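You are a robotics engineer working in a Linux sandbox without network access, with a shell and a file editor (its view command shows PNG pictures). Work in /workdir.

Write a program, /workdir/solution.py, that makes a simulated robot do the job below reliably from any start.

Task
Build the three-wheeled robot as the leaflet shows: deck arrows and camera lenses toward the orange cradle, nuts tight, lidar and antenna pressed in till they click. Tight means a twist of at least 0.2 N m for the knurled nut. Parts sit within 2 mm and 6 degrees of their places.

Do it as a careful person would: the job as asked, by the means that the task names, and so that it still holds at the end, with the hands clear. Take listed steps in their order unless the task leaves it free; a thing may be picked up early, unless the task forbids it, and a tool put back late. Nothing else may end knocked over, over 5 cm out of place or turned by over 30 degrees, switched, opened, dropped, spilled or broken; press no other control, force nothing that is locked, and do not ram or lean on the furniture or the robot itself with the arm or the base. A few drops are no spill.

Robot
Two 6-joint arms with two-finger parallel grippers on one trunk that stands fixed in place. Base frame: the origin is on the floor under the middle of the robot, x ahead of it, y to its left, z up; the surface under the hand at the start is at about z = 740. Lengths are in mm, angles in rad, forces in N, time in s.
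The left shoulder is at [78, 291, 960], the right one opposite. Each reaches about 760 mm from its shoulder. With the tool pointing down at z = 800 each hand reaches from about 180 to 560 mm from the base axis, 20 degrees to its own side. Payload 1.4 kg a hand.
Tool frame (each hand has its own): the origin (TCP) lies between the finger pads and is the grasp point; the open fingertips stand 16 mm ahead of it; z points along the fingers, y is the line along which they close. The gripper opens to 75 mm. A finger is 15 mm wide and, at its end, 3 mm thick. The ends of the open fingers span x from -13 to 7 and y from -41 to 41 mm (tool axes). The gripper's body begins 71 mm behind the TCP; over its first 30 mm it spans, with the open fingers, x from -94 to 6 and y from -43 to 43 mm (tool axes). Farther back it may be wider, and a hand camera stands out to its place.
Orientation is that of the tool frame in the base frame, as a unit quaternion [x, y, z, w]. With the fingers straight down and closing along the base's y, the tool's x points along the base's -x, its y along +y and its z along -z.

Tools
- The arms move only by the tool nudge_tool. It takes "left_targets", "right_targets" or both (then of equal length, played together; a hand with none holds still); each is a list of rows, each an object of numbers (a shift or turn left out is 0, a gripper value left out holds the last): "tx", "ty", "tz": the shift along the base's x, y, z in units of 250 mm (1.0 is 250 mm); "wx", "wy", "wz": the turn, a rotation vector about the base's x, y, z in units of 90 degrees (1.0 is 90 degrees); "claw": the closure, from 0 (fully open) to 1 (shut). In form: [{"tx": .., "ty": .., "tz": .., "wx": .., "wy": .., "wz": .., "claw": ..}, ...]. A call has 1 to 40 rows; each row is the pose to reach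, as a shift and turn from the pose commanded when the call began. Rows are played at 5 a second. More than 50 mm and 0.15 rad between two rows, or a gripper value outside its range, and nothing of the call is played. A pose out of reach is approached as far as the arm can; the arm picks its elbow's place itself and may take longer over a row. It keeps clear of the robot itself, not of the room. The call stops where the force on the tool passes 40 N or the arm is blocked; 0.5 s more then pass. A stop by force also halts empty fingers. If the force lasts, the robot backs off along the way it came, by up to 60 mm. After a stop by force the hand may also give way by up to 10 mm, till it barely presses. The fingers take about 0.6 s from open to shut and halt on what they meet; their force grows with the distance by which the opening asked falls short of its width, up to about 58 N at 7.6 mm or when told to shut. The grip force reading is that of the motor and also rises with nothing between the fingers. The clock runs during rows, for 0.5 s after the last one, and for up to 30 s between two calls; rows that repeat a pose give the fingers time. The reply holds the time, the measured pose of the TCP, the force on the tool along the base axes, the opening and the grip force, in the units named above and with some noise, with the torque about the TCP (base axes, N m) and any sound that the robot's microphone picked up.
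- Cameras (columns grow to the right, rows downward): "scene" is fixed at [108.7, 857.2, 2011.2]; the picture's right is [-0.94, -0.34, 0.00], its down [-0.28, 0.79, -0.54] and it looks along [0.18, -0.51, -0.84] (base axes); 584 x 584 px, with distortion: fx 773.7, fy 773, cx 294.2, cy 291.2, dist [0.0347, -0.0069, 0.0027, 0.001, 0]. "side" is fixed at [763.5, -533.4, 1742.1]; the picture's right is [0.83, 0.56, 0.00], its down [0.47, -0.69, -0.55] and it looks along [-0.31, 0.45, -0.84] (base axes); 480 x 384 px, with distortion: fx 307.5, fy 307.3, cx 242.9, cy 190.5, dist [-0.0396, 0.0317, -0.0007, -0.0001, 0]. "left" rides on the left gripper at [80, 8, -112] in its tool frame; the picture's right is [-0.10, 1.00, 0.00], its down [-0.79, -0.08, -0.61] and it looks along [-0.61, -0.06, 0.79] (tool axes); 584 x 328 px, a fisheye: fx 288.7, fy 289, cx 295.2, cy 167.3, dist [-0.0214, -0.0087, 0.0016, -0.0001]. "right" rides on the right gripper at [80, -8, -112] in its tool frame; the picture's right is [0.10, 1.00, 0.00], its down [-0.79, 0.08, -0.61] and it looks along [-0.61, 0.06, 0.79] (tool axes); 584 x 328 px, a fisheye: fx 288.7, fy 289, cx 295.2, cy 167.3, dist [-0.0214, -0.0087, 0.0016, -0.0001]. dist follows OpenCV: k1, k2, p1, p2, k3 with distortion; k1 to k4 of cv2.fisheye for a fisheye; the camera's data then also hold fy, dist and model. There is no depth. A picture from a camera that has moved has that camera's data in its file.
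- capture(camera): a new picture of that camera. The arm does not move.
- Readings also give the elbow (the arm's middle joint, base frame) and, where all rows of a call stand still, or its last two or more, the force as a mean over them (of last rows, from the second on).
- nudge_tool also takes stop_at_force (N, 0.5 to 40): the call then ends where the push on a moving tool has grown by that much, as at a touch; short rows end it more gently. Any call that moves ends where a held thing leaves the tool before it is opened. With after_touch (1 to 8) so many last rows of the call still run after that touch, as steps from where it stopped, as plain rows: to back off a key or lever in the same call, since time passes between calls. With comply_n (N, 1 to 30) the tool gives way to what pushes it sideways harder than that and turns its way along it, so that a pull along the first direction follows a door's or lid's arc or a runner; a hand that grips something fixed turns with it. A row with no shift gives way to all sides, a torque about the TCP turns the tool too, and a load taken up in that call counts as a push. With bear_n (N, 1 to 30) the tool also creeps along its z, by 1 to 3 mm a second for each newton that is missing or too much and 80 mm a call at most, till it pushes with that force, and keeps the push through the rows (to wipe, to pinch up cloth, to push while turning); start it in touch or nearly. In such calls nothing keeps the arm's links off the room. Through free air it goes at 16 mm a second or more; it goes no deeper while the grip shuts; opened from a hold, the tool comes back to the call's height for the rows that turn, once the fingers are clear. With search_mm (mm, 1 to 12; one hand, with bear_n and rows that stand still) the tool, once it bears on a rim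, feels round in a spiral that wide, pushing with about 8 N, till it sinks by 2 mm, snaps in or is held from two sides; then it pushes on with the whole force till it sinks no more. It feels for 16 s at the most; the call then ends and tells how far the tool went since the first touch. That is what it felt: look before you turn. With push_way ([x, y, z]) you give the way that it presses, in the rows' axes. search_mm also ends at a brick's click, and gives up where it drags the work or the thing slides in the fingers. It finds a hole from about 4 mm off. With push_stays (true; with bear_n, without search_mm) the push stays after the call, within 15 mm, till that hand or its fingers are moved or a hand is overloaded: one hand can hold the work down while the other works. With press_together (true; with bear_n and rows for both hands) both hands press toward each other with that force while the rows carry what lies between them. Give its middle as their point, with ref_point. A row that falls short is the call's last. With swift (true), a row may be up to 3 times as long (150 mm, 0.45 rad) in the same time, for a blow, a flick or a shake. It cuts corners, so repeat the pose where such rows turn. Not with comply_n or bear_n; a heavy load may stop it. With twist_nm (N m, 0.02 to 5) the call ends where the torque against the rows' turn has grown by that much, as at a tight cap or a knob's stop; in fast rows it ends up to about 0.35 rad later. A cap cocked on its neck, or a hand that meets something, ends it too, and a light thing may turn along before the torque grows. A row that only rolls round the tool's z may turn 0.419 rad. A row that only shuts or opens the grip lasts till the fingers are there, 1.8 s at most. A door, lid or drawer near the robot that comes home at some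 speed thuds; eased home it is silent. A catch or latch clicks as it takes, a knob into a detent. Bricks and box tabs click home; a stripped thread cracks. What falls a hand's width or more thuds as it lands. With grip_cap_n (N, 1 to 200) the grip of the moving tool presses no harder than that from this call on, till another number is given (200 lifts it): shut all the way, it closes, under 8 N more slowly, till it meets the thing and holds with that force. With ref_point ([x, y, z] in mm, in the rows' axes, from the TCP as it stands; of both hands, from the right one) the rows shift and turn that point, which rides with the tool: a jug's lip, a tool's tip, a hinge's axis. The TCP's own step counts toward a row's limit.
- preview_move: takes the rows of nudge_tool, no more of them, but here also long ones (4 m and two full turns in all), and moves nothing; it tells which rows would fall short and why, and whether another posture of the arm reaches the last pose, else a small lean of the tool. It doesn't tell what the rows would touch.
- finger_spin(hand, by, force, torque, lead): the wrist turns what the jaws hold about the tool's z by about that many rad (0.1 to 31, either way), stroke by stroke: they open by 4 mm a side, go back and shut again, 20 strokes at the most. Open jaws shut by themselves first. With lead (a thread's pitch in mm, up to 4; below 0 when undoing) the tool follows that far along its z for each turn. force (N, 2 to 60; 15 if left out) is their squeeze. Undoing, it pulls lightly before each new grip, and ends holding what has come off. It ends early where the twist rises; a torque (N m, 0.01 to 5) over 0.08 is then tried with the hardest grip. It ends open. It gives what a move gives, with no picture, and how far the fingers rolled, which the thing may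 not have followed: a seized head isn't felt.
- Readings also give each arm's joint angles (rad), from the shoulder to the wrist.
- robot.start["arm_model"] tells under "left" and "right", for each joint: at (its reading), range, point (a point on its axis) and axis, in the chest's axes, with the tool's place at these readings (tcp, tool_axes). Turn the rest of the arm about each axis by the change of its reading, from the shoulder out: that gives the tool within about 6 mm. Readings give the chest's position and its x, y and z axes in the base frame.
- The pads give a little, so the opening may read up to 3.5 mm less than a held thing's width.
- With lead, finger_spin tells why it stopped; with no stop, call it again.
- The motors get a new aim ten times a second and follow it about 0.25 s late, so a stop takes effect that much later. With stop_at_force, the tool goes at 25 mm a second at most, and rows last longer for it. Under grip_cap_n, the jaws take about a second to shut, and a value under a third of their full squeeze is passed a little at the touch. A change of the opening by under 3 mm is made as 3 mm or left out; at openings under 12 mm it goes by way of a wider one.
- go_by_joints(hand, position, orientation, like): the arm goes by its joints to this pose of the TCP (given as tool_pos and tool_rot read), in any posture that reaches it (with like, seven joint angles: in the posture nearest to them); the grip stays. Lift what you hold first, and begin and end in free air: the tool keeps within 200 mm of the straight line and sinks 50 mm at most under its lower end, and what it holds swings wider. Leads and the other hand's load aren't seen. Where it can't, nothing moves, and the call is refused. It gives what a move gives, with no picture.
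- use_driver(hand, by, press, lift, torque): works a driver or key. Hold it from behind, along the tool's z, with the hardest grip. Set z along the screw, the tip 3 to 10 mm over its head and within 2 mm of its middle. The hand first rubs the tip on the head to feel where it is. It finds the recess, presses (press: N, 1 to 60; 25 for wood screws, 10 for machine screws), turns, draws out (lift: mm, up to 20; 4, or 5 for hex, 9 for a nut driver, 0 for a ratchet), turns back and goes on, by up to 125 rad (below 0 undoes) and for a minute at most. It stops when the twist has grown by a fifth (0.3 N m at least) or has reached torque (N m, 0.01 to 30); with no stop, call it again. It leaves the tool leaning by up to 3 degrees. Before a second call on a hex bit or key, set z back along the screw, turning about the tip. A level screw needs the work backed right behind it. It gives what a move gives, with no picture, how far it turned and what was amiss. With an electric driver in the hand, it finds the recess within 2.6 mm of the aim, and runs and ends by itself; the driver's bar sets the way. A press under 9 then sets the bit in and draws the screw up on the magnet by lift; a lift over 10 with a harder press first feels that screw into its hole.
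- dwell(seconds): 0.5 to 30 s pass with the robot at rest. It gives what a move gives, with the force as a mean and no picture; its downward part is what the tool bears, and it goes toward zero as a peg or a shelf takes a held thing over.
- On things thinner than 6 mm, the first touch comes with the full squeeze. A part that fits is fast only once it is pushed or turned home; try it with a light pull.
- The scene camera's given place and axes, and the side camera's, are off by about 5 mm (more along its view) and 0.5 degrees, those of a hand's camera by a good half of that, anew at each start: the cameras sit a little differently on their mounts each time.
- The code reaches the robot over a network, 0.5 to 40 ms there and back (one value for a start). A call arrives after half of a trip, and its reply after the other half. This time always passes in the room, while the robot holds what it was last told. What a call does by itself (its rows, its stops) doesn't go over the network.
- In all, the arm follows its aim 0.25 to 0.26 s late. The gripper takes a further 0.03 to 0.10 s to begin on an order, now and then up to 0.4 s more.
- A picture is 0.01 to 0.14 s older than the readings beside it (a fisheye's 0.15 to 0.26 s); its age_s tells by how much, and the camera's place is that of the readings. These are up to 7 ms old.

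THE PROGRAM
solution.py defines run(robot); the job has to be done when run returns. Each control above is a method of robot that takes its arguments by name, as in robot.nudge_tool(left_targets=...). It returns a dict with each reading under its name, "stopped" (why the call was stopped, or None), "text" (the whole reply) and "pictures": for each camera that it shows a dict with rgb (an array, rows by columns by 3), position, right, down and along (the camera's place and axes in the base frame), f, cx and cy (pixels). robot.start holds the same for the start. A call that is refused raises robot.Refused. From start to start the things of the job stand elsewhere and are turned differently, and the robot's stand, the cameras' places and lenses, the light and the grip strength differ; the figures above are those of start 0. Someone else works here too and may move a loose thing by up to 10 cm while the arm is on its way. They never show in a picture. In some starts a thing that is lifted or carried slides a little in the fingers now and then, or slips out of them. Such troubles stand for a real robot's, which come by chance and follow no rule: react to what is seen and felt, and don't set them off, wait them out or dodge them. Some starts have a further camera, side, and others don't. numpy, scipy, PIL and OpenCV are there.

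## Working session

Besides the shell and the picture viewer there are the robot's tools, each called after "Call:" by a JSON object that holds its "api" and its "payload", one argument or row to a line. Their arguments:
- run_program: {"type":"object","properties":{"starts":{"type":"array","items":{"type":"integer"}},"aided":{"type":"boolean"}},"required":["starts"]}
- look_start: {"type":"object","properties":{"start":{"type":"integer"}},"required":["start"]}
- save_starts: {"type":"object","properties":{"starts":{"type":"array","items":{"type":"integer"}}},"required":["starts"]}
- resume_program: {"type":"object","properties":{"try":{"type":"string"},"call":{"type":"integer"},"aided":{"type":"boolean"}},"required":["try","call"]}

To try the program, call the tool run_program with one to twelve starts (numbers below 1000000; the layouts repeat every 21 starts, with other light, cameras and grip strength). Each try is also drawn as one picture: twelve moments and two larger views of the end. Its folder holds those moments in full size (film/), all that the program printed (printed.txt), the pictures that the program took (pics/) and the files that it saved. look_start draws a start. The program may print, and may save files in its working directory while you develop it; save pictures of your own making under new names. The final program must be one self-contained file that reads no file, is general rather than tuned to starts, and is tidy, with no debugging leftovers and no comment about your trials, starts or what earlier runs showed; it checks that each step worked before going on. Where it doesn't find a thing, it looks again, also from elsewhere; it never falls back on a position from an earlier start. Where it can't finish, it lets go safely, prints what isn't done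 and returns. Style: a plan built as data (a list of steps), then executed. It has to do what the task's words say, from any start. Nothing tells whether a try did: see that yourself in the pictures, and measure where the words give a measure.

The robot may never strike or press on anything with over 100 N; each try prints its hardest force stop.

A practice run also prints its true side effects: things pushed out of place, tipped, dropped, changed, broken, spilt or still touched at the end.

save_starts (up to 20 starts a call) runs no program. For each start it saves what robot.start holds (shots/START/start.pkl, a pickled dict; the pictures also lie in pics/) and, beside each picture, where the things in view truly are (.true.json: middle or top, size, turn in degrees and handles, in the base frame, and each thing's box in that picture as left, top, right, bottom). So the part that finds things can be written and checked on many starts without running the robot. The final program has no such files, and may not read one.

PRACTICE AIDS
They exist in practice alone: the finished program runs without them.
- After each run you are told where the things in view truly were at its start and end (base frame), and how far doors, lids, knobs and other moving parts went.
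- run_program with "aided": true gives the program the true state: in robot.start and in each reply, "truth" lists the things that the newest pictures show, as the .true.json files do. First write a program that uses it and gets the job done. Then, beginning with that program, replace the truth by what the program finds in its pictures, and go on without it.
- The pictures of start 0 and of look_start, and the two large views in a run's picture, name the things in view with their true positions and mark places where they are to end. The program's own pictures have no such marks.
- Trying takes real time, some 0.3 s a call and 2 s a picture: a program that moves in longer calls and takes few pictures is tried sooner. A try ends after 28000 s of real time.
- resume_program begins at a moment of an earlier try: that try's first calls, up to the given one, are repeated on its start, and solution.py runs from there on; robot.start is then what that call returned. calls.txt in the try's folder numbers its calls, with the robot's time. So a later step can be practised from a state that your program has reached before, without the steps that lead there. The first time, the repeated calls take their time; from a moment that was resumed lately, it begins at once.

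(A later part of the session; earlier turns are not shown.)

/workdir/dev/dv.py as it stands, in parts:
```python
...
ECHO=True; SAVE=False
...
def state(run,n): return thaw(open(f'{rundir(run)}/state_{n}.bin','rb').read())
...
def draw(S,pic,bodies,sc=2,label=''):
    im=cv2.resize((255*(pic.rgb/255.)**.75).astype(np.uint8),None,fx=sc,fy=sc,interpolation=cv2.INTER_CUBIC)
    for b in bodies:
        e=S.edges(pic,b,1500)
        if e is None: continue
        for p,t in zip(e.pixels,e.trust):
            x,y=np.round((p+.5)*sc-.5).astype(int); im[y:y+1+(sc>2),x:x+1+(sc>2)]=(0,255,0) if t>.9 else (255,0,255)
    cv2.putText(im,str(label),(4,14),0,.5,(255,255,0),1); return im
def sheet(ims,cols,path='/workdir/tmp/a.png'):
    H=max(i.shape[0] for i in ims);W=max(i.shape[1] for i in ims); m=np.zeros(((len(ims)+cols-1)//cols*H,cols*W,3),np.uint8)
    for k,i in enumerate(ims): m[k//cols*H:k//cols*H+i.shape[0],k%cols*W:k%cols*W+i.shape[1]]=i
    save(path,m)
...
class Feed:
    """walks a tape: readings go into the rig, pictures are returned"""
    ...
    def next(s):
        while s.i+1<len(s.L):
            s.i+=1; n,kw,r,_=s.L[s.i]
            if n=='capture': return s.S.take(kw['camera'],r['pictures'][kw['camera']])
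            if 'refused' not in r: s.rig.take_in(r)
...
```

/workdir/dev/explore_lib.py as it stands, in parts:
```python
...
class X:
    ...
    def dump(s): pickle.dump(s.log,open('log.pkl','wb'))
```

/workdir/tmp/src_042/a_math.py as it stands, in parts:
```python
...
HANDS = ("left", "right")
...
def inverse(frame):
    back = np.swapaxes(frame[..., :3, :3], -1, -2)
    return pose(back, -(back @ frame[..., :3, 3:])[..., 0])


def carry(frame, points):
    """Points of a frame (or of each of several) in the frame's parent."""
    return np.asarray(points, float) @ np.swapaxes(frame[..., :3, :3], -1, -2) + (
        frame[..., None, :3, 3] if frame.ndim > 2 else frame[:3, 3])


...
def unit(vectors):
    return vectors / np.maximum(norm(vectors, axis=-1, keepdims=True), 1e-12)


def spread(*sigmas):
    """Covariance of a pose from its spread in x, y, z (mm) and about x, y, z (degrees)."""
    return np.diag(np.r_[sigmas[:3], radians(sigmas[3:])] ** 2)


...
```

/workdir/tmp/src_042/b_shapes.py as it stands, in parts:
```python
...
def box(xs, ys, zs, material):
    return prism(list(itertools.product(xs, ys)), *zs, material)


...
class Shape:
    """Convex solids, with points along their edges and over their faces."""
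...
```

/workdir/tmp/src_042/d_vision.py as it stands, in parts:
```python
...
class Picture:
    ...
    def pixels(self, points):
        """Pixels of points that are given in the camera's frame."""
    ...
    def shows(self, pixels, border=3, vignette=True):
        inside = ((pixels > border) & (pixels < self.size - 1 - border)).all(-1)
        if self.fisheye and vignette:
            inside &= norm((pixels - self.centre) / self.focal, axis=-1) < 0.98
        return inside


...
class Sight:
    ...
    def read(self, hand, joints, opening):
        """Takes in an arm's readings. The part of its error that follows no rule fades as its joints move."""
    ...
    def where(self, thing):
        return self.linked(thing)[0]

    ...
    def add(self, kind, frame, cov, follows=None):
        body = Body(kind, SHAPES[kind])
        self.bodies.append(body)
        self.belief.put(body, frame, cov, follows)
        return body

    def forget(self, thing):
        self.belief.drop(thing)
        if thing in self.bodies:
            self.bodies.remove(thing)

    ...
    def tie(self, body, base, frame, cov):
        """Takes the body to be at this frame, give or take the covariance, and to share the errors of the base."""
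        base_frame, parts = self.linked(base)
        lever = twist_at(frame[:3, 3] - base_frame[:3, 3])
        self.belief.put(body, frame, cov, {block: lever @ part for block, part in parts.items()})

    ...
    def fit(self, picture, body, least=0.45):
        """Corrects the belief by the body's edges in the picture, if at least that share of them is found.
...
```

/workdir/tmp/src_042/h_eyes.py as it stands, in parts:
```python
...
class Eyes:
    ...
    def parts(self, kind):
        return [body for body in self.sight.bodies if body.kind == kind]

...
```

```bash
cd /workdir && cat tmp/pics.py && cat tmp/rp4.py && sed -n 88,118p runs/042_start269/calls.txt | cut -c1-150 && grep -n "^\[9[0-9] \|^\[1[01][0-9] " runs/042_start269/notes.txt | sed 's/  */ /g' | cut -c1-200
```

```text
# pics.py RUN scale cols idx... : pictures of a tape by call number (resumed runs: offset by base)
exec(open('/workdir/dev/dv.py').read())
import re
run=sys.argv[1]; sc=float(sys.argv[2]); cols=int(sys.argv[3]); L=tape(run)
base=int(re.match(r'\[(\d+)',open(rundir(run)+'/notes.txt').read())[1]); base=base if base>20 else 0
caps=[i+base for i,e in enumerate(L) if e[0]=='capture']
want=[]
for a in sys.argv[4:]:
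    lo,_,hi=a.partition('-'); want+=[c for c in caps if int(lo)<=c<=int(hi or lo)]
ims=[]
for c in want:
    cam=L[c-base][1]['camera']; im=L[c-base][2]['pictures'][cam]['rgb']
    im=cv2.resize((255*(im/255.)**.75).astype(np.uint8),None,fx=sc,fy=sc,interpolation=cv2.INTER_CUBIC); cv2.putText(im,f'{c} {cam}',(4,14),0,.5,(255,255,0),1); ims.append(im)
print(want); sheet(ims,cols)
"""rp4.py RUN checkpoint stop step [SRC]: replays a resumed or whole run, drawing the chassis after every shot"""
import sys,glob,re
SRC=sys.argv[5] if len(sys.argv)>5 else '/workdir/src'
exec(open('/workdir/dev/dv.py').read().replace("'/workdir/src/*.py'","SRC+'/*.py'")); ECHO=False
run,cp,stop,k=sys.argv[1],int(sys.argv[2]),int(sys.argv[3]),int(sys.argv[4])
base=int(re.match(r'\[(\d+)',open(rundir(run)+'/notes.txt').read())[1]); base=base if base>20 else 0
L=tape(run); R=Replay(L,cp-base,stop-base); eyes=state(run,cp); eyes.rig.robot=R; H=Hands(eyes); S=eyes.sight
ims=[]
orig=Eyes.shoot
def shoot(self,camera):
    p=orig(self,camera)
    ims.append(draw(S,p,[self.chassis]+[b for b in S.bodies if b.kind==PLAN[k].kind],1.7,f'{R.i+base} {camera}'))
    print(R.i+base,camera,'chassis',S.where(self.chassis)[:3,3].round(1),'zero',np.degrees(S.belief.values[camera,'zero']).round(2),'rest',np.degrees(S.belief.values[camera,'rest']).round(2),'q',np.degrees(S.postures[camera].joints).round())
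    return p
Eyes.shoot=shoot
try: H.place(PLAN[k])
except Replay.End: pass
print('\n'.join(n for n in _NOTES if 'fit' in n and 'chassis' in n)[-3500:])
sheet(ims[-int(os.environ.get('N',4)):],2)
88 151.5 s nudge_tool
89 152.5 s dwell
90 152.5 s capture
91 152.6 s capture
92 157.5 s nudge_tool
93 158.5 s dwell
94 158.5 s capture
95 159.9 s nudge_tool
96 160.9 s dwell
97 160.9 s capture
98 163.7 s nudge_tool
99 164.4 s nudge_tool
100 165.5 s nudge_tool
101 166.7 s nudge_tool
102 169.0 s nudge_tool
103 171.2 s nudge_tool
104 175.7 s nudge_tool
105 178.7 s nudge_tool
106 179.8 s dwell
107 179.8 s capture
108 181.1 s nudge_tool
109 182.1 s dwell
110 182.2 s capture
111 185.1 s nudge_tool
112 185.8 s nudge_tool
113 187.5 s nudge_tool
114 188.4 s nudge_tool
115 190.8 s nudge_tool
116 193.1 s nudge_tool
117 196.2 s nudge_tool
118 197.3 s dwell
394:[90 237s] fit left chassis 0.88 158 (5.15 8955.09) moved [ 0.05 -0.42 0.38 -0.06 -0.03 -0.19] sd [1.62 1.32 0.94 0.22 0.28 0.53]
395:[91 238s] fit right chassis 0.75 320 (3.68 11681.15) moved [ 0.24 0.26 0.32 0.03 -0.04 -0.05] sd [0.54 0.62 0.49 0.11 0.1 0.19]
396:[91 238s] fit left drive 0.77 320 (2.00 8381.76) moved [-0.54 0.12 -0.41 -0.27 0.08 0.16] sd [0.81 0.81 0.72 1.21 1.2 1.5 ]
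397:[91 238s] fit right drive 0.65 201 (1.42 2637.39) moved [ 0.36 0.2 -0.14 0.21 -0.11 -0.05] sd [0.31 0.39 0.5 0.5 0.3 0.2 ]
398:[91 238s] fit left drive 0.77 320 (2.01 8366.41) moved [-0.48 0.11 -0.56 -0.36 0.06 0.17] sd [1.51 1.5 4.02 3. 3. 3. ]
399:[91 238s] fit right drive 0.65 201 (1.42 2636.43) moved [ 0.3 0.21 0.04 0.24 -0.11 -0.06] sd [0.35 0.39 0.67 0.54 0.31 0.21]
400:[91 238s] verify 0.73 [ 0.35 -0.13 0.37 0.08 0.03 -0.14] 0.73 [ 0.33 -0.13 0.48 0.14 0.04 -0.15]
401:[91 239s] checkpoint 
402:[91 239s] === STEP 1 drive
403:[91 239s] plan drive direct inf best 6.02 pick 0.24 seat 1.94
404:[91 239s] move left 35.10 False [ 332.16 -135.87 761.81] [ 9.27 28.21 123.07 36.74 -1.51 9.36] [-68.38 65.79 57.22 54.88 -17.94 96.96]
405:[94 244s] fit left chassis 0.81 259 (4.09 4654.86) moved [-2.4 -0.2 -1. 0.02 0.31 -0.18] sd [2.1 1.06 1.12 0.18 0.33 0.21]
406:[94 244s] fit left upper 0.78 48 (4.18 786.95) moved [-0.31 -0.14 -0.23 -0.02 -0.07 -0.1 ] sd [0.61 0.49 0.51 0.14 0.16 0.17]
407:[94 244s] fit left drive 0.72 320 (1.91 6834.51) moved [ 0.34 -0.38 -0.15 -0.09 -0.02 -0.03] sd [0.75 0.44 0.61 0.33 0.2 0.17]
408:[94 244s] fit left drive 0.72 300 (1.89 7783.30) moved [-0.06 -0.17 0.2 -0.06 0.02 0.01] sd [0.15 0.18 0.3 0.29 0.17 0.12]
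409:[94 244s] fit left computer 0.78 128 (4.78 1991.48) moved [0.03 0.01 0.09 0.12 0.05 0.04] sd [0.24 0.21 0.34 0.34 0.39 0.29]
410:[94 244s] fit left short 0.90 59 (3.93 529.48) moved [ 0.01 -0.03 0.06 -0.08 -0.03 -0.19] sd [0.15 0.15 0.27 0.27 0.25 3.39]
411:[97 246s] fit left chassis 0.81 253 (3.94 4643.63) moved [ 0.75 0.19 0.38 -0.02 -0.09 0.04] sd [1.04 0.59 0.66 0.11 0.18 0.13]
412:[97 246s] fit left upper 0.83 51 (4.16 769.43) moved [ 0.09 -0.03 -0. -0.04 -0.06 -0.01] sd [0.41 0.36 0.4 0.12 0.13 0.14]
413:[97 246s] fit left drive 0.73 320 (1.96 7260.20) moved [-0.52 0.05 0.19 -0.11 0.09 0.06] sd [0.5 0.27 0.4 0.29 0.16 0.14]
414:[97 246s] fit left drive 0.74 294 (1.81 8349.82) moved [-0.02 0.01 0.02 -0.05 0.02 0. ] sd [0.14 0.14 0.24 0.26 0.14 0.1 ]
415:[97 246s] fit left computer 0.80 132 (4.74 2048.58) moved [-0.04 0.03 -0.08 -0. 0.13 0.02] sd [0.22 0.2 0.29 0.3 0.35 0.27]
416:[97 246s] fit left short 0.89 62 (3.79 560.93) moved [ 0.04 -0.01 -0.02 -0.09 -0.02 -0.08] sd [0.12 0.14 0.23 0.25 0.22 3.35]
417:[98 248s] pick miss [ 1.21 0.51 -0.11 -0.15 -0.11 0.02] above 37.00 opening 49.10
418:[100 249s] gripped 45.60 35.10 56.30
419:[100 249s] TROUBLE the fingers do not hold the drive unit as meant 
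420:[104 256s] plan drive direct inf best 7.38 pick 1.12 seat 1.94
421:[104 256s] move left 35.10 False [313.84 169.58 761.81] [ 8.7 34.88 115.13 45.45 -2.43 8.59] [ -6.22 38.22 118.25 35.51 24.17 -63.77]
422:[107 259s] fit left chassis 0.77 226 (3.93 4674.75) moved [-1.77 0.29 -0.37 -0.02 0.2 -0.14] sd [2.53 1.79 1.04 0.18 0.33 2.01]
423:[107 259s] fit left upper 0.78 37 (3.49 583.41) moved [-0.71 0.17 -0.9 0.05 0.03 -0.08] sd [1.47 0.74 0.74 0.14 0.19 0.2 ]
424:[107 259s] fit left drive 0.67 315 (1.61 5980.41) moved [ 0.25 -0.06 0.03 -0.05 -0.03 -0.01] sd [0.94 0.5 0.66 0.26 0.2 0.15]
425:[107 259s] fit left drive 0.71 276 (1.27 6798.56) moved [-0.02 -0.05 0.12 -0.02 0.02 0.01] sd [0.14 0.19 0.35 0.24 0.14 0.1 ]
426:[107 259s] fit left computer 0.78 125 (4.70 1990.11) moved [-0.02 0.03 0.15 0.04 0.01 0.05] sd [0.22 0.2 0.36 0.27 0.32 0.25]
427:[107 259s] fit left long 0.91 31 (3.22 372.07) moved [-0.02 -0. 0.01 -0. 0. 0.04] sd [0.21 0.21 0.31 0.3 0.2 2.96]
428:[107 259s] fit left short 0.90 54 (3.90 512.40) moved [-0.01 -0. 0.02 -0.04 -0.03 0.72] sd [0.1 0.15 0.27 0.24 0.21 3.32]
429:[110 261s] fit left chassis 0.78 241 (4.23 4611.70) moved [ 0.82 0.91 -0.39 0.06 -0.06 0.15] sd [0.98 0.61 0.51 0.09 0.17 0.19]
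430:[110 261s] fit left upper 0.88 23 (3.41 327.81) moved [ 0.01 0.12 -0.35 0.02 0.03 0.01] sd [0.44 0.35 0.43 0.11 0.13 0.14]
431:[110 261s] fit left drive 0.67 311 (1.74 6195.67) moved [-0.58 0.04 0.16 -0.08 0.1 0.05] sd [0.48 0.26 0.37 0.24 0.15 0.12]
432:[110 261s] fit left drive 0.71 282 (1.25 7134.30) moved [-0.02 0.02 0.01 -0.04 0.01 0. ] sd [0.12 0.14 0.25 0.22 0.13 0.09]
433:[110 261s] fit left computer 0.78 138 (4.70 2067.14) moved [-0.04 0.05 0.01 0.02 0.01 0.03] sd [0.2 0.19 0.3 0.25 0.3 0.24]
434:[110 261s] fit left short 0.90 56 (3.86 536.67) moved [ 0.05 -0.01 -0.02 -0.06 -0.02 0.07] sd [0.12 0.14 0.23 0.23 0.19 3.19]
435:[111 263s] pick miss [-1.19 0.01 -0.51 -0.07 -0.01 0.26] above 37.00 opening 48.10
436:[113 264s] gripped 45.40 35.10 55.60
437:[113 264s] TROUBLE the fingers do not hold the drive unit as meant 
438:[116 268s] plan drive direct inf best 7.31 pick 1.45 seat 1.92
439:[116 268s] move left 35.10 False [ 332.41 -139.38 761.81] [ 8.72 33.77 114.54 47.19 -2.37 8.61] [-70.93 66.89 56.41 54.77 -25.49 94.51]
440:[119 272s] fit left chassis 0.76 251 (4.12 4669.32) moved [-1.02 0.42 -0.2 -0. 0.14 -0.03] sd [2.5 1.8 1.02 0.18 0.32 2.01]
441:[119 272s] fit left upper 0.81 46 (3.74 816.89) moved [-0.32 0.33 -0.9 0.06 -0.02 -0.04] sd [1.48 0.73 0.77 0.14 0.19 0.2 ]
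442:[119 272s] fit left drive 0.67 320 (1.72 5778.44) moved [ 0.16 -0.08 0.07 -0.01 0.01 0.01] sd [0.92 0.49 0.65 0.23 0.18 0.13]
443:[119 272s] fit left drive 0.71 299 (1.64 6533.08) moved [-0.03 -0.04 0.12 -0.03 0.04 0.01] sd [0.13 0.18 0.34 0.21 0.13 0.08]
444:[119 272s] fit left computer 0.79 146 (4.71 1957.44) moved [-0.02 0.04 0. 0.04 0. 0.01] sd [0.2 0.19 0.35 0.24 0.29 0.22]
445:[119 272s] fit left long 0.83 45 (3.23 411.85) moved [ 0.03 0. -0.05 -0.01 0.02 0.14] sd [0.2 0.2 0.29 0.3 0.18 2.85]
446:[119 272s] fit left short 0.91 58 (3.81 486.44) moved [-0.01 -0.02 0.05 -0.02 0.01 0. ] sd [0.09 0.14 0.22 0.22 0.18 3.12]
```

```bash
cd /workdir && python tmp/pics.py 042_269 1.6 2 97 107 110 119 && cat src/c_parts.py | sed -n 1,120p
```

```text
[97, 107, 110, 119]
# ---------------------------------------------------------------- the kit, the station and the hand

STUD_OUT, STUD_TOP = 66.0, 131.0
THIRDS = turn("z", np.arange(3) * 2 * np.pi / 3)
STATION = turn("z", np.pi)
LYING = turn("y", np.pi / 2)
BENCH_AREA = np.array([(-235, -620), (465, 615)])
DECK_RACKS = np.array([(45, 235, 12), (45, -235, 12)])


def hexagon(far, near):
    half = (near - far / 2) / np.sin(np.pi / 3)
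    return np.vstack(carry(THIRDS, [(far, -half, 0), (far, half, 0)]))[:, :2]


def cradle(material):
    return [box(xs, (side * inner, side * 22.2), (29.9, 41.3), material) for side in (-1, 1)
            for xs, inner in (((59.9, 96.2), 18.7), ((59.9, 63.3), 14.1), ((92.7, 96.2), 14.1))]


def rim(middle, half_x, half_y, top, material):
    """A rectangular frame on a deck, given by its inner half sizes."""
    wall = 2.25
    x0, x1, y = middle - half_x, middle + half_x, half_y + wall
    return [box(xs, ys, (3.5, top), material) for xs, ys in (
        ((x0 - wall, x0), (-y, y)), ((x1, x1 + wall), (-y, y)),
        ((x0 - wall, x1 + wall), (half_y, y)), ((x0 - wall, x1 + wall), (-y, -half_y)))]


def deck(material, arrows):
    solids = [cylinder(86.05, 0, 3.5, material, sides=72),
              *threefold([cylinder(3.25, 1, 3.55, "hole", (-STUD_OUT, 0), sides=12)])]
    for x, y in arrows:
        solids += [prism([(x, y - 13.2), (x, y + 13.2), (x + 15.6, y)], 1, 3.6, "orange"),
                   box((x - 10.3, x), (y - 4.8, y + 4.8), (1, 3.6), "orange")]
    return solids


def rollers():
    """The two staggered rows of barrels round a wheel's hub."""
    barrel = np.vstack([cylinder(5.1, 0, end, "rubber", top_radius=3.5, sides=12)[0] for end in (-8.2, 8.2)])
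    return [(carry(turn("x", k * np.pi / 6) @ shift((35.7, 25.9)[k % 2], 22), barrel), "rubber") for k in range(12)]


def spacer(half, material):
    return [cylinder(7, -half, half, material), cylinder(3.05, -half - 0.05, half + 0.05, "hole", sides=12)]


# Sections of a finger: z, x from, x to, gap to the pad's plane, thickness at the front and at the back.
FINGER = np.array([(14.3, -4.6, 6.6, 0, 2.7, 2), (-12.4, -28.9, 6.6, 0.35, 7.5, 3), (-40, -60, 7.1, 2.1, 18.4, 7)])


def finger(side):
    sections = [[(front, side * gap, z), (front, side * thick, z), (back, side * gap, z), (back, side * thin, z)]
                for z, back, front, gap, thick, thin in FINGER]
    return [(np.array(a + b), "gripper") for a, b in zip(sections, sections[1:])]


def racks():
    """The racks on the bench, from the middle of the jig, in which the chassis' orange cradle points along -x."""
    solids = [box((-158, -121), (165, 385), (0, 16), "fixture"), box((-188, -163), (-406, -135), (0, 6), "fixture"),
              box((-20, 110), (-408, -372), (0, 14.5), "fixture"), box((-25, 115), (-418, -360), (0, 4), "fixture")]
    solids += [box((-5, 95), (y - 5, y + 5), (0, 12), "fixture") for y in (-280, -190, 190, 280)]
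    solids += [cylinder(2.5, 6, 20, "steel", (-175, -155 - 46 * k), sides=8) for k in range(6)]
    return solids


CHASSIS = [prism(hexagon(96.7, 80), 25.9, 29.9, "plate"), *cradle("orange"), *threefold(cradle("black"))[6:],
           *threefold([cylinder(2.85, 29.9, 130.6, "steel", (-STUD_OUT, 0), sides=16)])]
JIG = [prism(hexagon(92.7, 75.8), 0, 25.9, "wood"),
       *threefold([box((-89.8, -81), (-14.75, 14.75), (26.4, 33.4), "dark"), box((-89.8, -75.8), (-14.75, 14.75), (0, 26.4), "wood")])]
SOLIDS = {
    "station": CHASSIS + JIG,
    "chassis": CHASSIS,
    "jig": JIG,
    "racks": racks(),
    "trunk": [box((-80, 167), (-433, 433), (798, 861), "unknown"), box((-80, 110), (-300, 300), (0, 798), "unknown"),
              cylinder(32, 861, 1900, "unknown", (-48, 0), sides=8),
              *(cylinder(46, 861, 985, "unknown", arm_base(hand)[:2], sides=8) for hand in HANDS)],
    "leaflet": [box((0, 192), (-210, 210), (0, 3), "paper"),
                *moved(turn("y", radians(29.5)), [box((0, 3), (-210, 210), (1, 303), "paper")]),
                (np.array([(x, y, z) for x, z in ((6, 3), (190, 3), (125, 210)) for y in (-140, 140)], float), "unknown")],
    "drive": [box((-13.55, 13.55), (-17.55, 17.55), (-14.45, 14.45), "alloy"),
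              *moved(LYING, [cylinder(11.9, -43.7, -13.55, "steel"), cylinder(11.9, -51.5, -43.7, "black"),
                             cylinder(18.2, 21.1, 40.5, "blue")]), *rollers()],
    "short": spacer(15, "ink"),
    "long": spacer(25, "red"),
    "lower": [*deck("teal", [(-12.8, -62.2), (-12.8, 62.2)]), *rim(-8.1, 18.95, 36.95, 16, "rim"),
              *rim(52.1, 17.95, 28.95, 11, "rim")],
    "upper": [*deck("white", [(-27.5, -50.1)]), *rim(57.9, 12.9, 33.9, 11, "black"),
              cylinder(18.5, 3.5, 17, "black", sides=32), cylinder(10.1, 3.5, 17.05, "hole"),
              cylinder(7.5, 3.5, 12.6, "brass", (-30.2, 52)), cylinder(3.6, 3.5, 12.65, "hole", (-30.2, 52), sides=12)],
    "nut": [cylinder(13.1, 6.3, 17, "brass"), cylinder(5.9, 0, 6.3, "brass"), cylinder(2.8, -0.05, 17.05, "hole", sides=12)],
    "battery": [box((-17.65, 17.65), (-35.5, 35.5), (0, 30), "yellow"), box((-12, 12), (-25, 25), (1, 30.1), "label")],
    "computer": [box((-16.5, 16.5), (-27.6, 27.6), (0, 16.7), "purple"), box((-12.9, 12.9), (-22.5, 22.5), (16.7, 22), "fins")],
    "stereo": [box((-11.3, 11.3), (-32.3, 32.3), (0, 27.95), "case"), box((-11.25, 11.25), (-32.25, 32.25), (1, 28), "fixture"),
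               box((0, 11.4), (-30, 30), (10.9, 25.5), "black")],
    "lidar": [cylinder(9.1, 0, 8.3, "black"), cylinder(24.65, 8.3, 22.3, "dark", sides=32),
              cylinder(23.1, 22.3, 43.35, "black", sides=32), cylinder(23.05, 23, 43.4, "dark", sides=32)],
    "antenna": [cylinder(3.2, -8, 0, "brass", sides=12), cylinder(6.2, 0, 24.4, "black", sides=16),
                cylinder(4.6, 24.4, 78, "black", top_radius=3.6, sides=16)],
    "finger+": finger(1),
    "finger-": finger(-1),
    "palm": [box((-98, 10), (-66, 66), (-75, -38), "unknown"), cylinder(33, -260, -75, "unknown", (-44, 0), sides=8),
             box((-20, 68), (-12, 12), (-122, -106), "unknown")],
}
SHAPES = {kind: Shape(solids) for kind, solids in SOLIDS.items()}

UPRIGHT = np.eye(4)[None]
SIDES = (*turn("x", radians([90, 270])), *turn("y", radians([90, 270])))
TUMBLES = (*SIDES, turn("x", np.pi))
ROUND = turn("z", np.arange(24) * np.pi / 12)
HALF_TURNS = turn("z", np.array([0, np.pi]))
ROUND_BOTH_WAYS = np.concatenate([ROUND, ROUND @ turn("x", np.pi)])


@dataclass
class Kind:
    """What the bodies of one shape have in common: how they stand, the turns that don't matter, how they may fall."""
    name: str
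```

View /workdir/tmp/a.png

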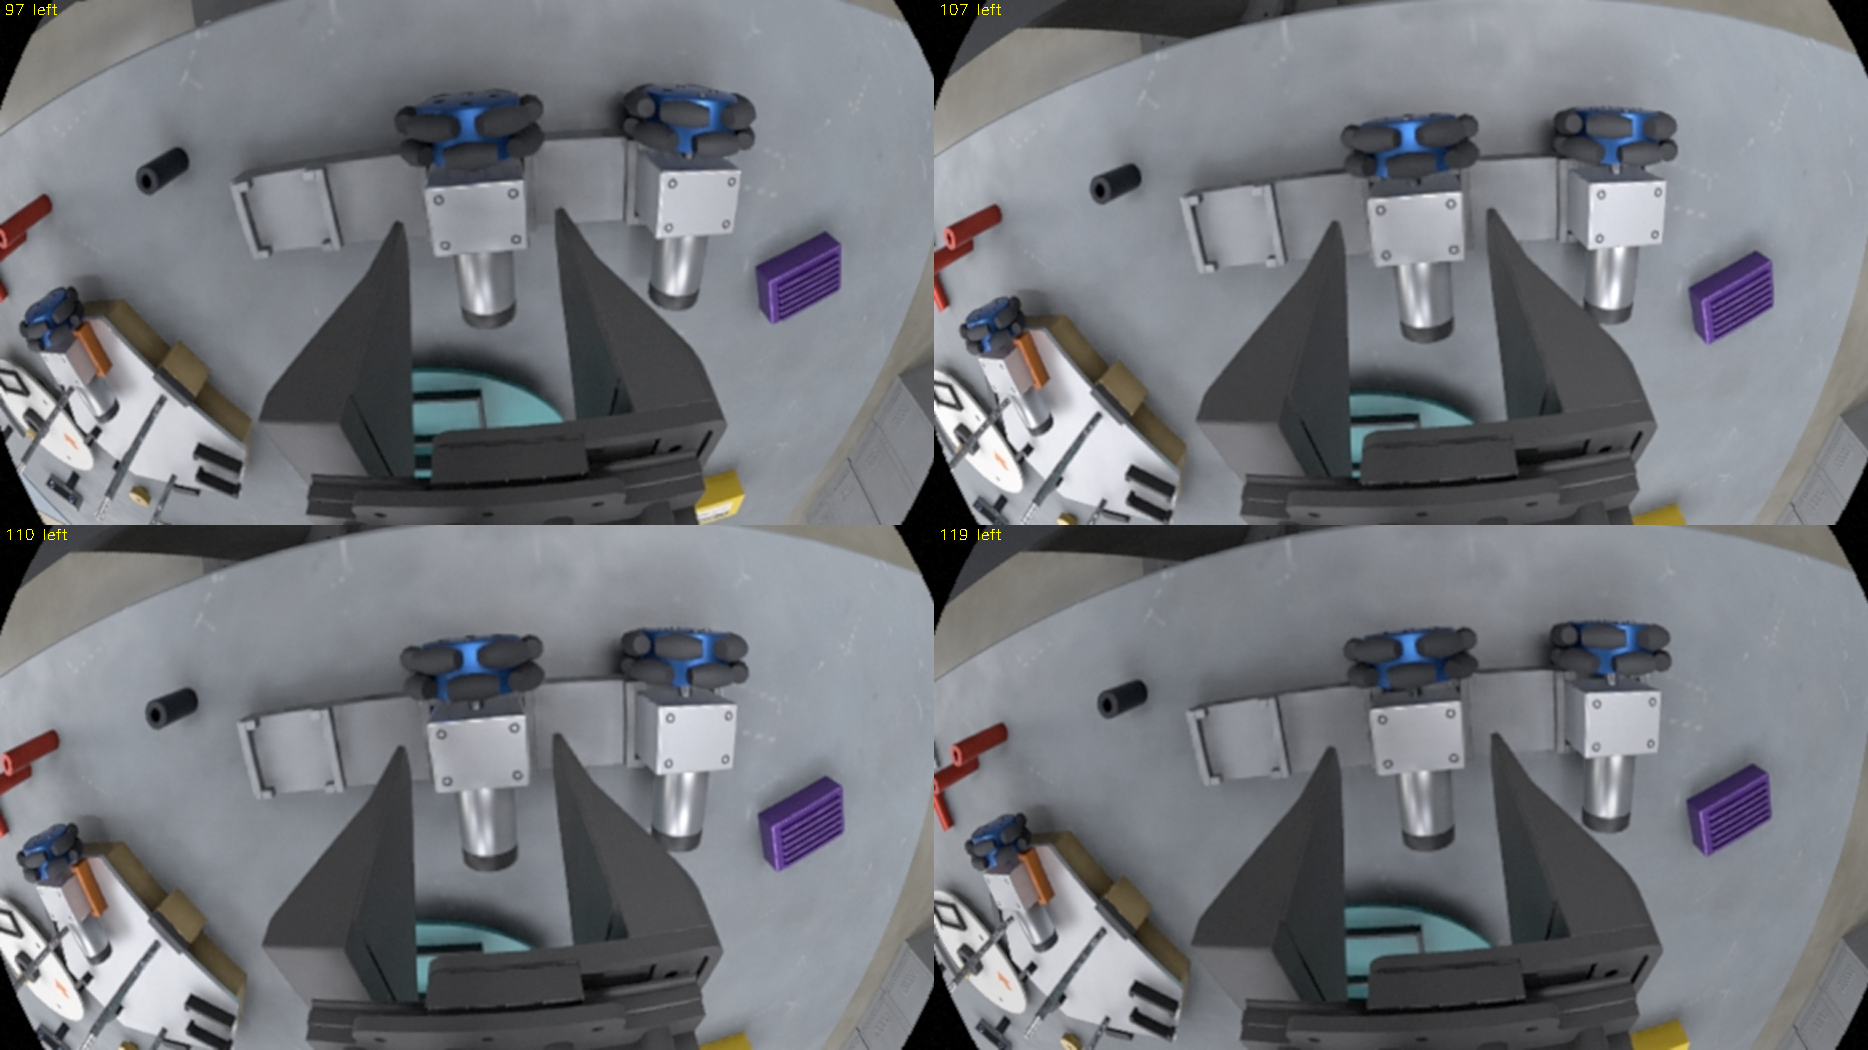

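```bash
cd /workdir && cat dev/dv.py && ls runs/042_start269 | head -30
```

```text
import os; os.environ["OPENBLAS_NUM_THREADS"]="1"
import sys,pickle,glob,json,time,os
sys.path.insert(0,'/workdir/dev')
for f in sorted(glob.glob('/workdir/src/*.py'))+['/workdir/dev/tail.py']: exec(compile(open(f).read(),f,'exec'))
from base import runlog,pics,load,things,save
ECHO=True; SAVE=False
def rundir(run):
    a=str(run).split('_'); return glob.glob(f'/workdir/runs/{int(a[0]):03d}_'+('start'+a[1] if len(a)>1 else '*'))[0]
def tape(run):
    L=pickle.load(open(rundir(run)+'/tape.pkl','rb'))
    for e in L:
        for p in e[2].get('pictures',{}).values(): p['rgb']=cv2.imdecode(np.frombuffer(p['rgb'],np.uint8),1)
    return L
def state(run,n): return thaw(open(f'{rundir(run)}/state_{n}.bin','rb').read())
class Replay:
    """feeds the recorded replies in order, whatever is asked"""
    class Refused(Exception): pass
    class End(BaseException): pass
    def __init__(s,L,i=0,stop=None): s.L=L; s.i=i; s.start=L[i][2]; s.stop=stop or len(L)-1
    def __getattr__(s,name):
        def call(**kw):
            if s.i>=s.stop: raise Replay.End()
            s.i+=1; e=s.L[s.i]
            assert e[0]==name and set(e[1])>={k for k in kw if 'targets' in k} and e[1].get('camera')==kw.get('camera'),(s.i,e[0],list(e[1]),name,list(kw))
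            return e[2]
        return call
def rd(S,r):
    for h in HANDS:
        q=np.array(r[h+'_joint angles']); s=SIDE[h]; q=np.array([s*q[0],q[1],q[3],q[4],s*(q[5]-np.pi/2),s*q[6]])
        S.read(h,q,r[h+'_gripper_width'])
def draw(S,pic,bodies,sc=2,label=''):
    im=cv2.resize((255*(pic.rgb/255.)**.75).astype(np.uint8),None,fx=sc,fy=sc,interpolation=cv2.INTER_CUBIC)
    for b in bodies:
        e=S.edges(pic,b,1500)
        if e is None: continue
        for p,t in zip(e.pixels,e.trust):
            x,y=np.round((p+.5)*sc-.5).astype(int); im[y:y+1+(sc>2),x:x+1+(sc>2)]=(0,255,0) if t>.9 else (255,0,255)
    cv2.putText(im,str(label),(4,14),0,.5,(255,255,0),1); return im
def sheet(ims,cols,path='/workdir/tmp/a.png'):
    H=max(i.shape[0] for i in ims);W=max(i.shape[1] for i in ims); m=np.zeros(((len(ims)+cols-1)//cols*H,cols*W,3),np.uint8)
    for k,i in enumerate(ims): m[k//cols*H:k//cols*H+i.shape[0],k%cols*W:k%cols*W+i.shape[1]]=i
    save(path,m)
def truthpose(t):
    n=t['name']; c=np.array(t['centre']); Y=turn('z',radians(t['yaw'])); P=pose(at=c)@Y
    if n=='drive unit': return 'drive',P@turn('y',-radians(min(t['tilt'],11.5)))@shift(6)
    if 'spacer' in n: return n.split()[0],P@turn('x',radians(t['tilt']))
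    if 'deck' in n: return n.split()[0],P@turn('z',-np.pi/2)@shift(z=-t['size'][2]/2)
    k={'robot battery':'battery','robot computer':'computer','stereo camera':'stereo','knurled nut':'nut'}[n]
    return k,P@turn('z',-np.pi/2)@shift(z=-t['size'][2]/2)
CENTRES={0:(425,-20),4:(475,-70),6:(475,30)}
def centre(lay):
    if lay%21 in CENTRES: return CENTRES[lay%21]
    c=[t['centre'] for t in things(lay%21) if t['name']=='upper deck'][0]; return c[0]-45,c[1]+235

def views(run):
    """yields (index, camera, picture data, last readings) and every reading in between via cb"""
    L=tape(run); return L
class Feed:
    """walks a tape: readings go into the rig, pictures are returned"""
    class Refused(Exception): pass
    def __init__(s,run,rig=None,i=0):
        s.L=tape(run); s.i=i; s.start=s.L[0][2]; s.rig=rig or Rig(s); s.S=s.rig.sight
    def next(s):
        while s.i+1<len(s.L):
            s.i+=1; n,kw,r,_=s.L[s.i]
            if n=='capture': return s.S.take(kw['camera'],r['pictures'][kw['camera']])
            if 'refused' not in r: s.rig.take_in(r)
def last_state(run):
    return state(run,max(int(f.split('_')[-1][:-4]) for f in glob.glob(rundir(run)+'/state_*.bin')))
def start_of(run): return int(rundir(run).split('start')[-1])
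calls.txt
film
film.png
notes.txt
pics
printed.txt
solution.py
state_1006.bin
state_1048.bin
state_213.bin
state_251.bin
state_286.bin
state_327.bin
state_365.bin
state_399.bin
state_437.bin
state_482.bin
state_531.bin
state_565.bin
state_60.bin
state_604.bin
state_642.bin
state_752.bin
state_841.bin
state_91.bin
state_928.bin
state_966.bin
tape.pkl
```

```bash
cd /workdir && cat > tmp/r1.py <<'EOF'
exec(open('/workdir/dev/dv.py').read()); ECHO=False
run='042_269'
eyes=state(run,251); F=Feed(run,eyes.rig,251); S=eyes.sight
# look for pictures that show the empty rack closely
out=[]
racks=eyes.parts('racks')[0]
rails=[box((-158,-121),(c+s*18.7,c+s*22.7),(16,22),'fixture') for c in (190,275,360) for s in (-1,1)]
test=S.add('racks',S.where(racks),np.eye(6)); test.shape=Shape([box((-158, -121), (165, 385), (0, 16), "fixture")]+rails)
S.tie(test,eyes.chassis,S.where(racks),spread(.3,.3,.1,.01,.01,.05))
while F.i<560:
    p=F.next()
    for b in [eyes.chassis]: S.fit(p,b)
    c=carry(inverse(S.where(p)),carry(S.where(racks),(-140,275,16)))
    px=p.pixels(c[None])[0]
    if p.camera in HANDS and p.shows(px[None])[0] and norm(c)<330:
        im=draw(S,p,[test],5,f'{F.i}'); im0=draw(S,p,[],5,f'{F.i}')
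        x,y=((px+.5)*5).astype(int); x=np.clip(x,450,im.shape[1]-450); y=np.clip(y,250,im.shape[0]-250)
        out+=[im0[y-250:y+250,x-450:x+450],im[y-250:y+250,x-450:x+450]]; print(F.i,p.camera,norm(c),px,np.degrees(np.arcsin(-unit(carry(S.where(racks),(-140,275,16))-S.where(p)[:3,3])[2])))
    S.forget(p)
pickle.dump(out,open('/workdir/tmp/o.pkl','wb')); sheet(out[:6],2)
EOF
python tmp/r1.py
```

```text
255 right 305.39292125410134 [300.35 112.01] 11.216262061040862
258 right 301.9324376229337 [298.82 127.22] 7.948597475995151
265 right 303.81259516131445 [305.71 106.33] 11.903101587596284
309 left 297.24984331190427 [505.99 144.37] 55.36922418411812
327 left 297.4498051965353 [505.69 147.1 ] 55.041607578643855
368 left 250.30096222424228 [39.93 87.11] 31.691058519820086
371 left 237.33840591108338 [ 26.12 116.76] 26.271849986767215
377 left 254.55206240461482 [42.71 87.37] 32.14499581591707
```

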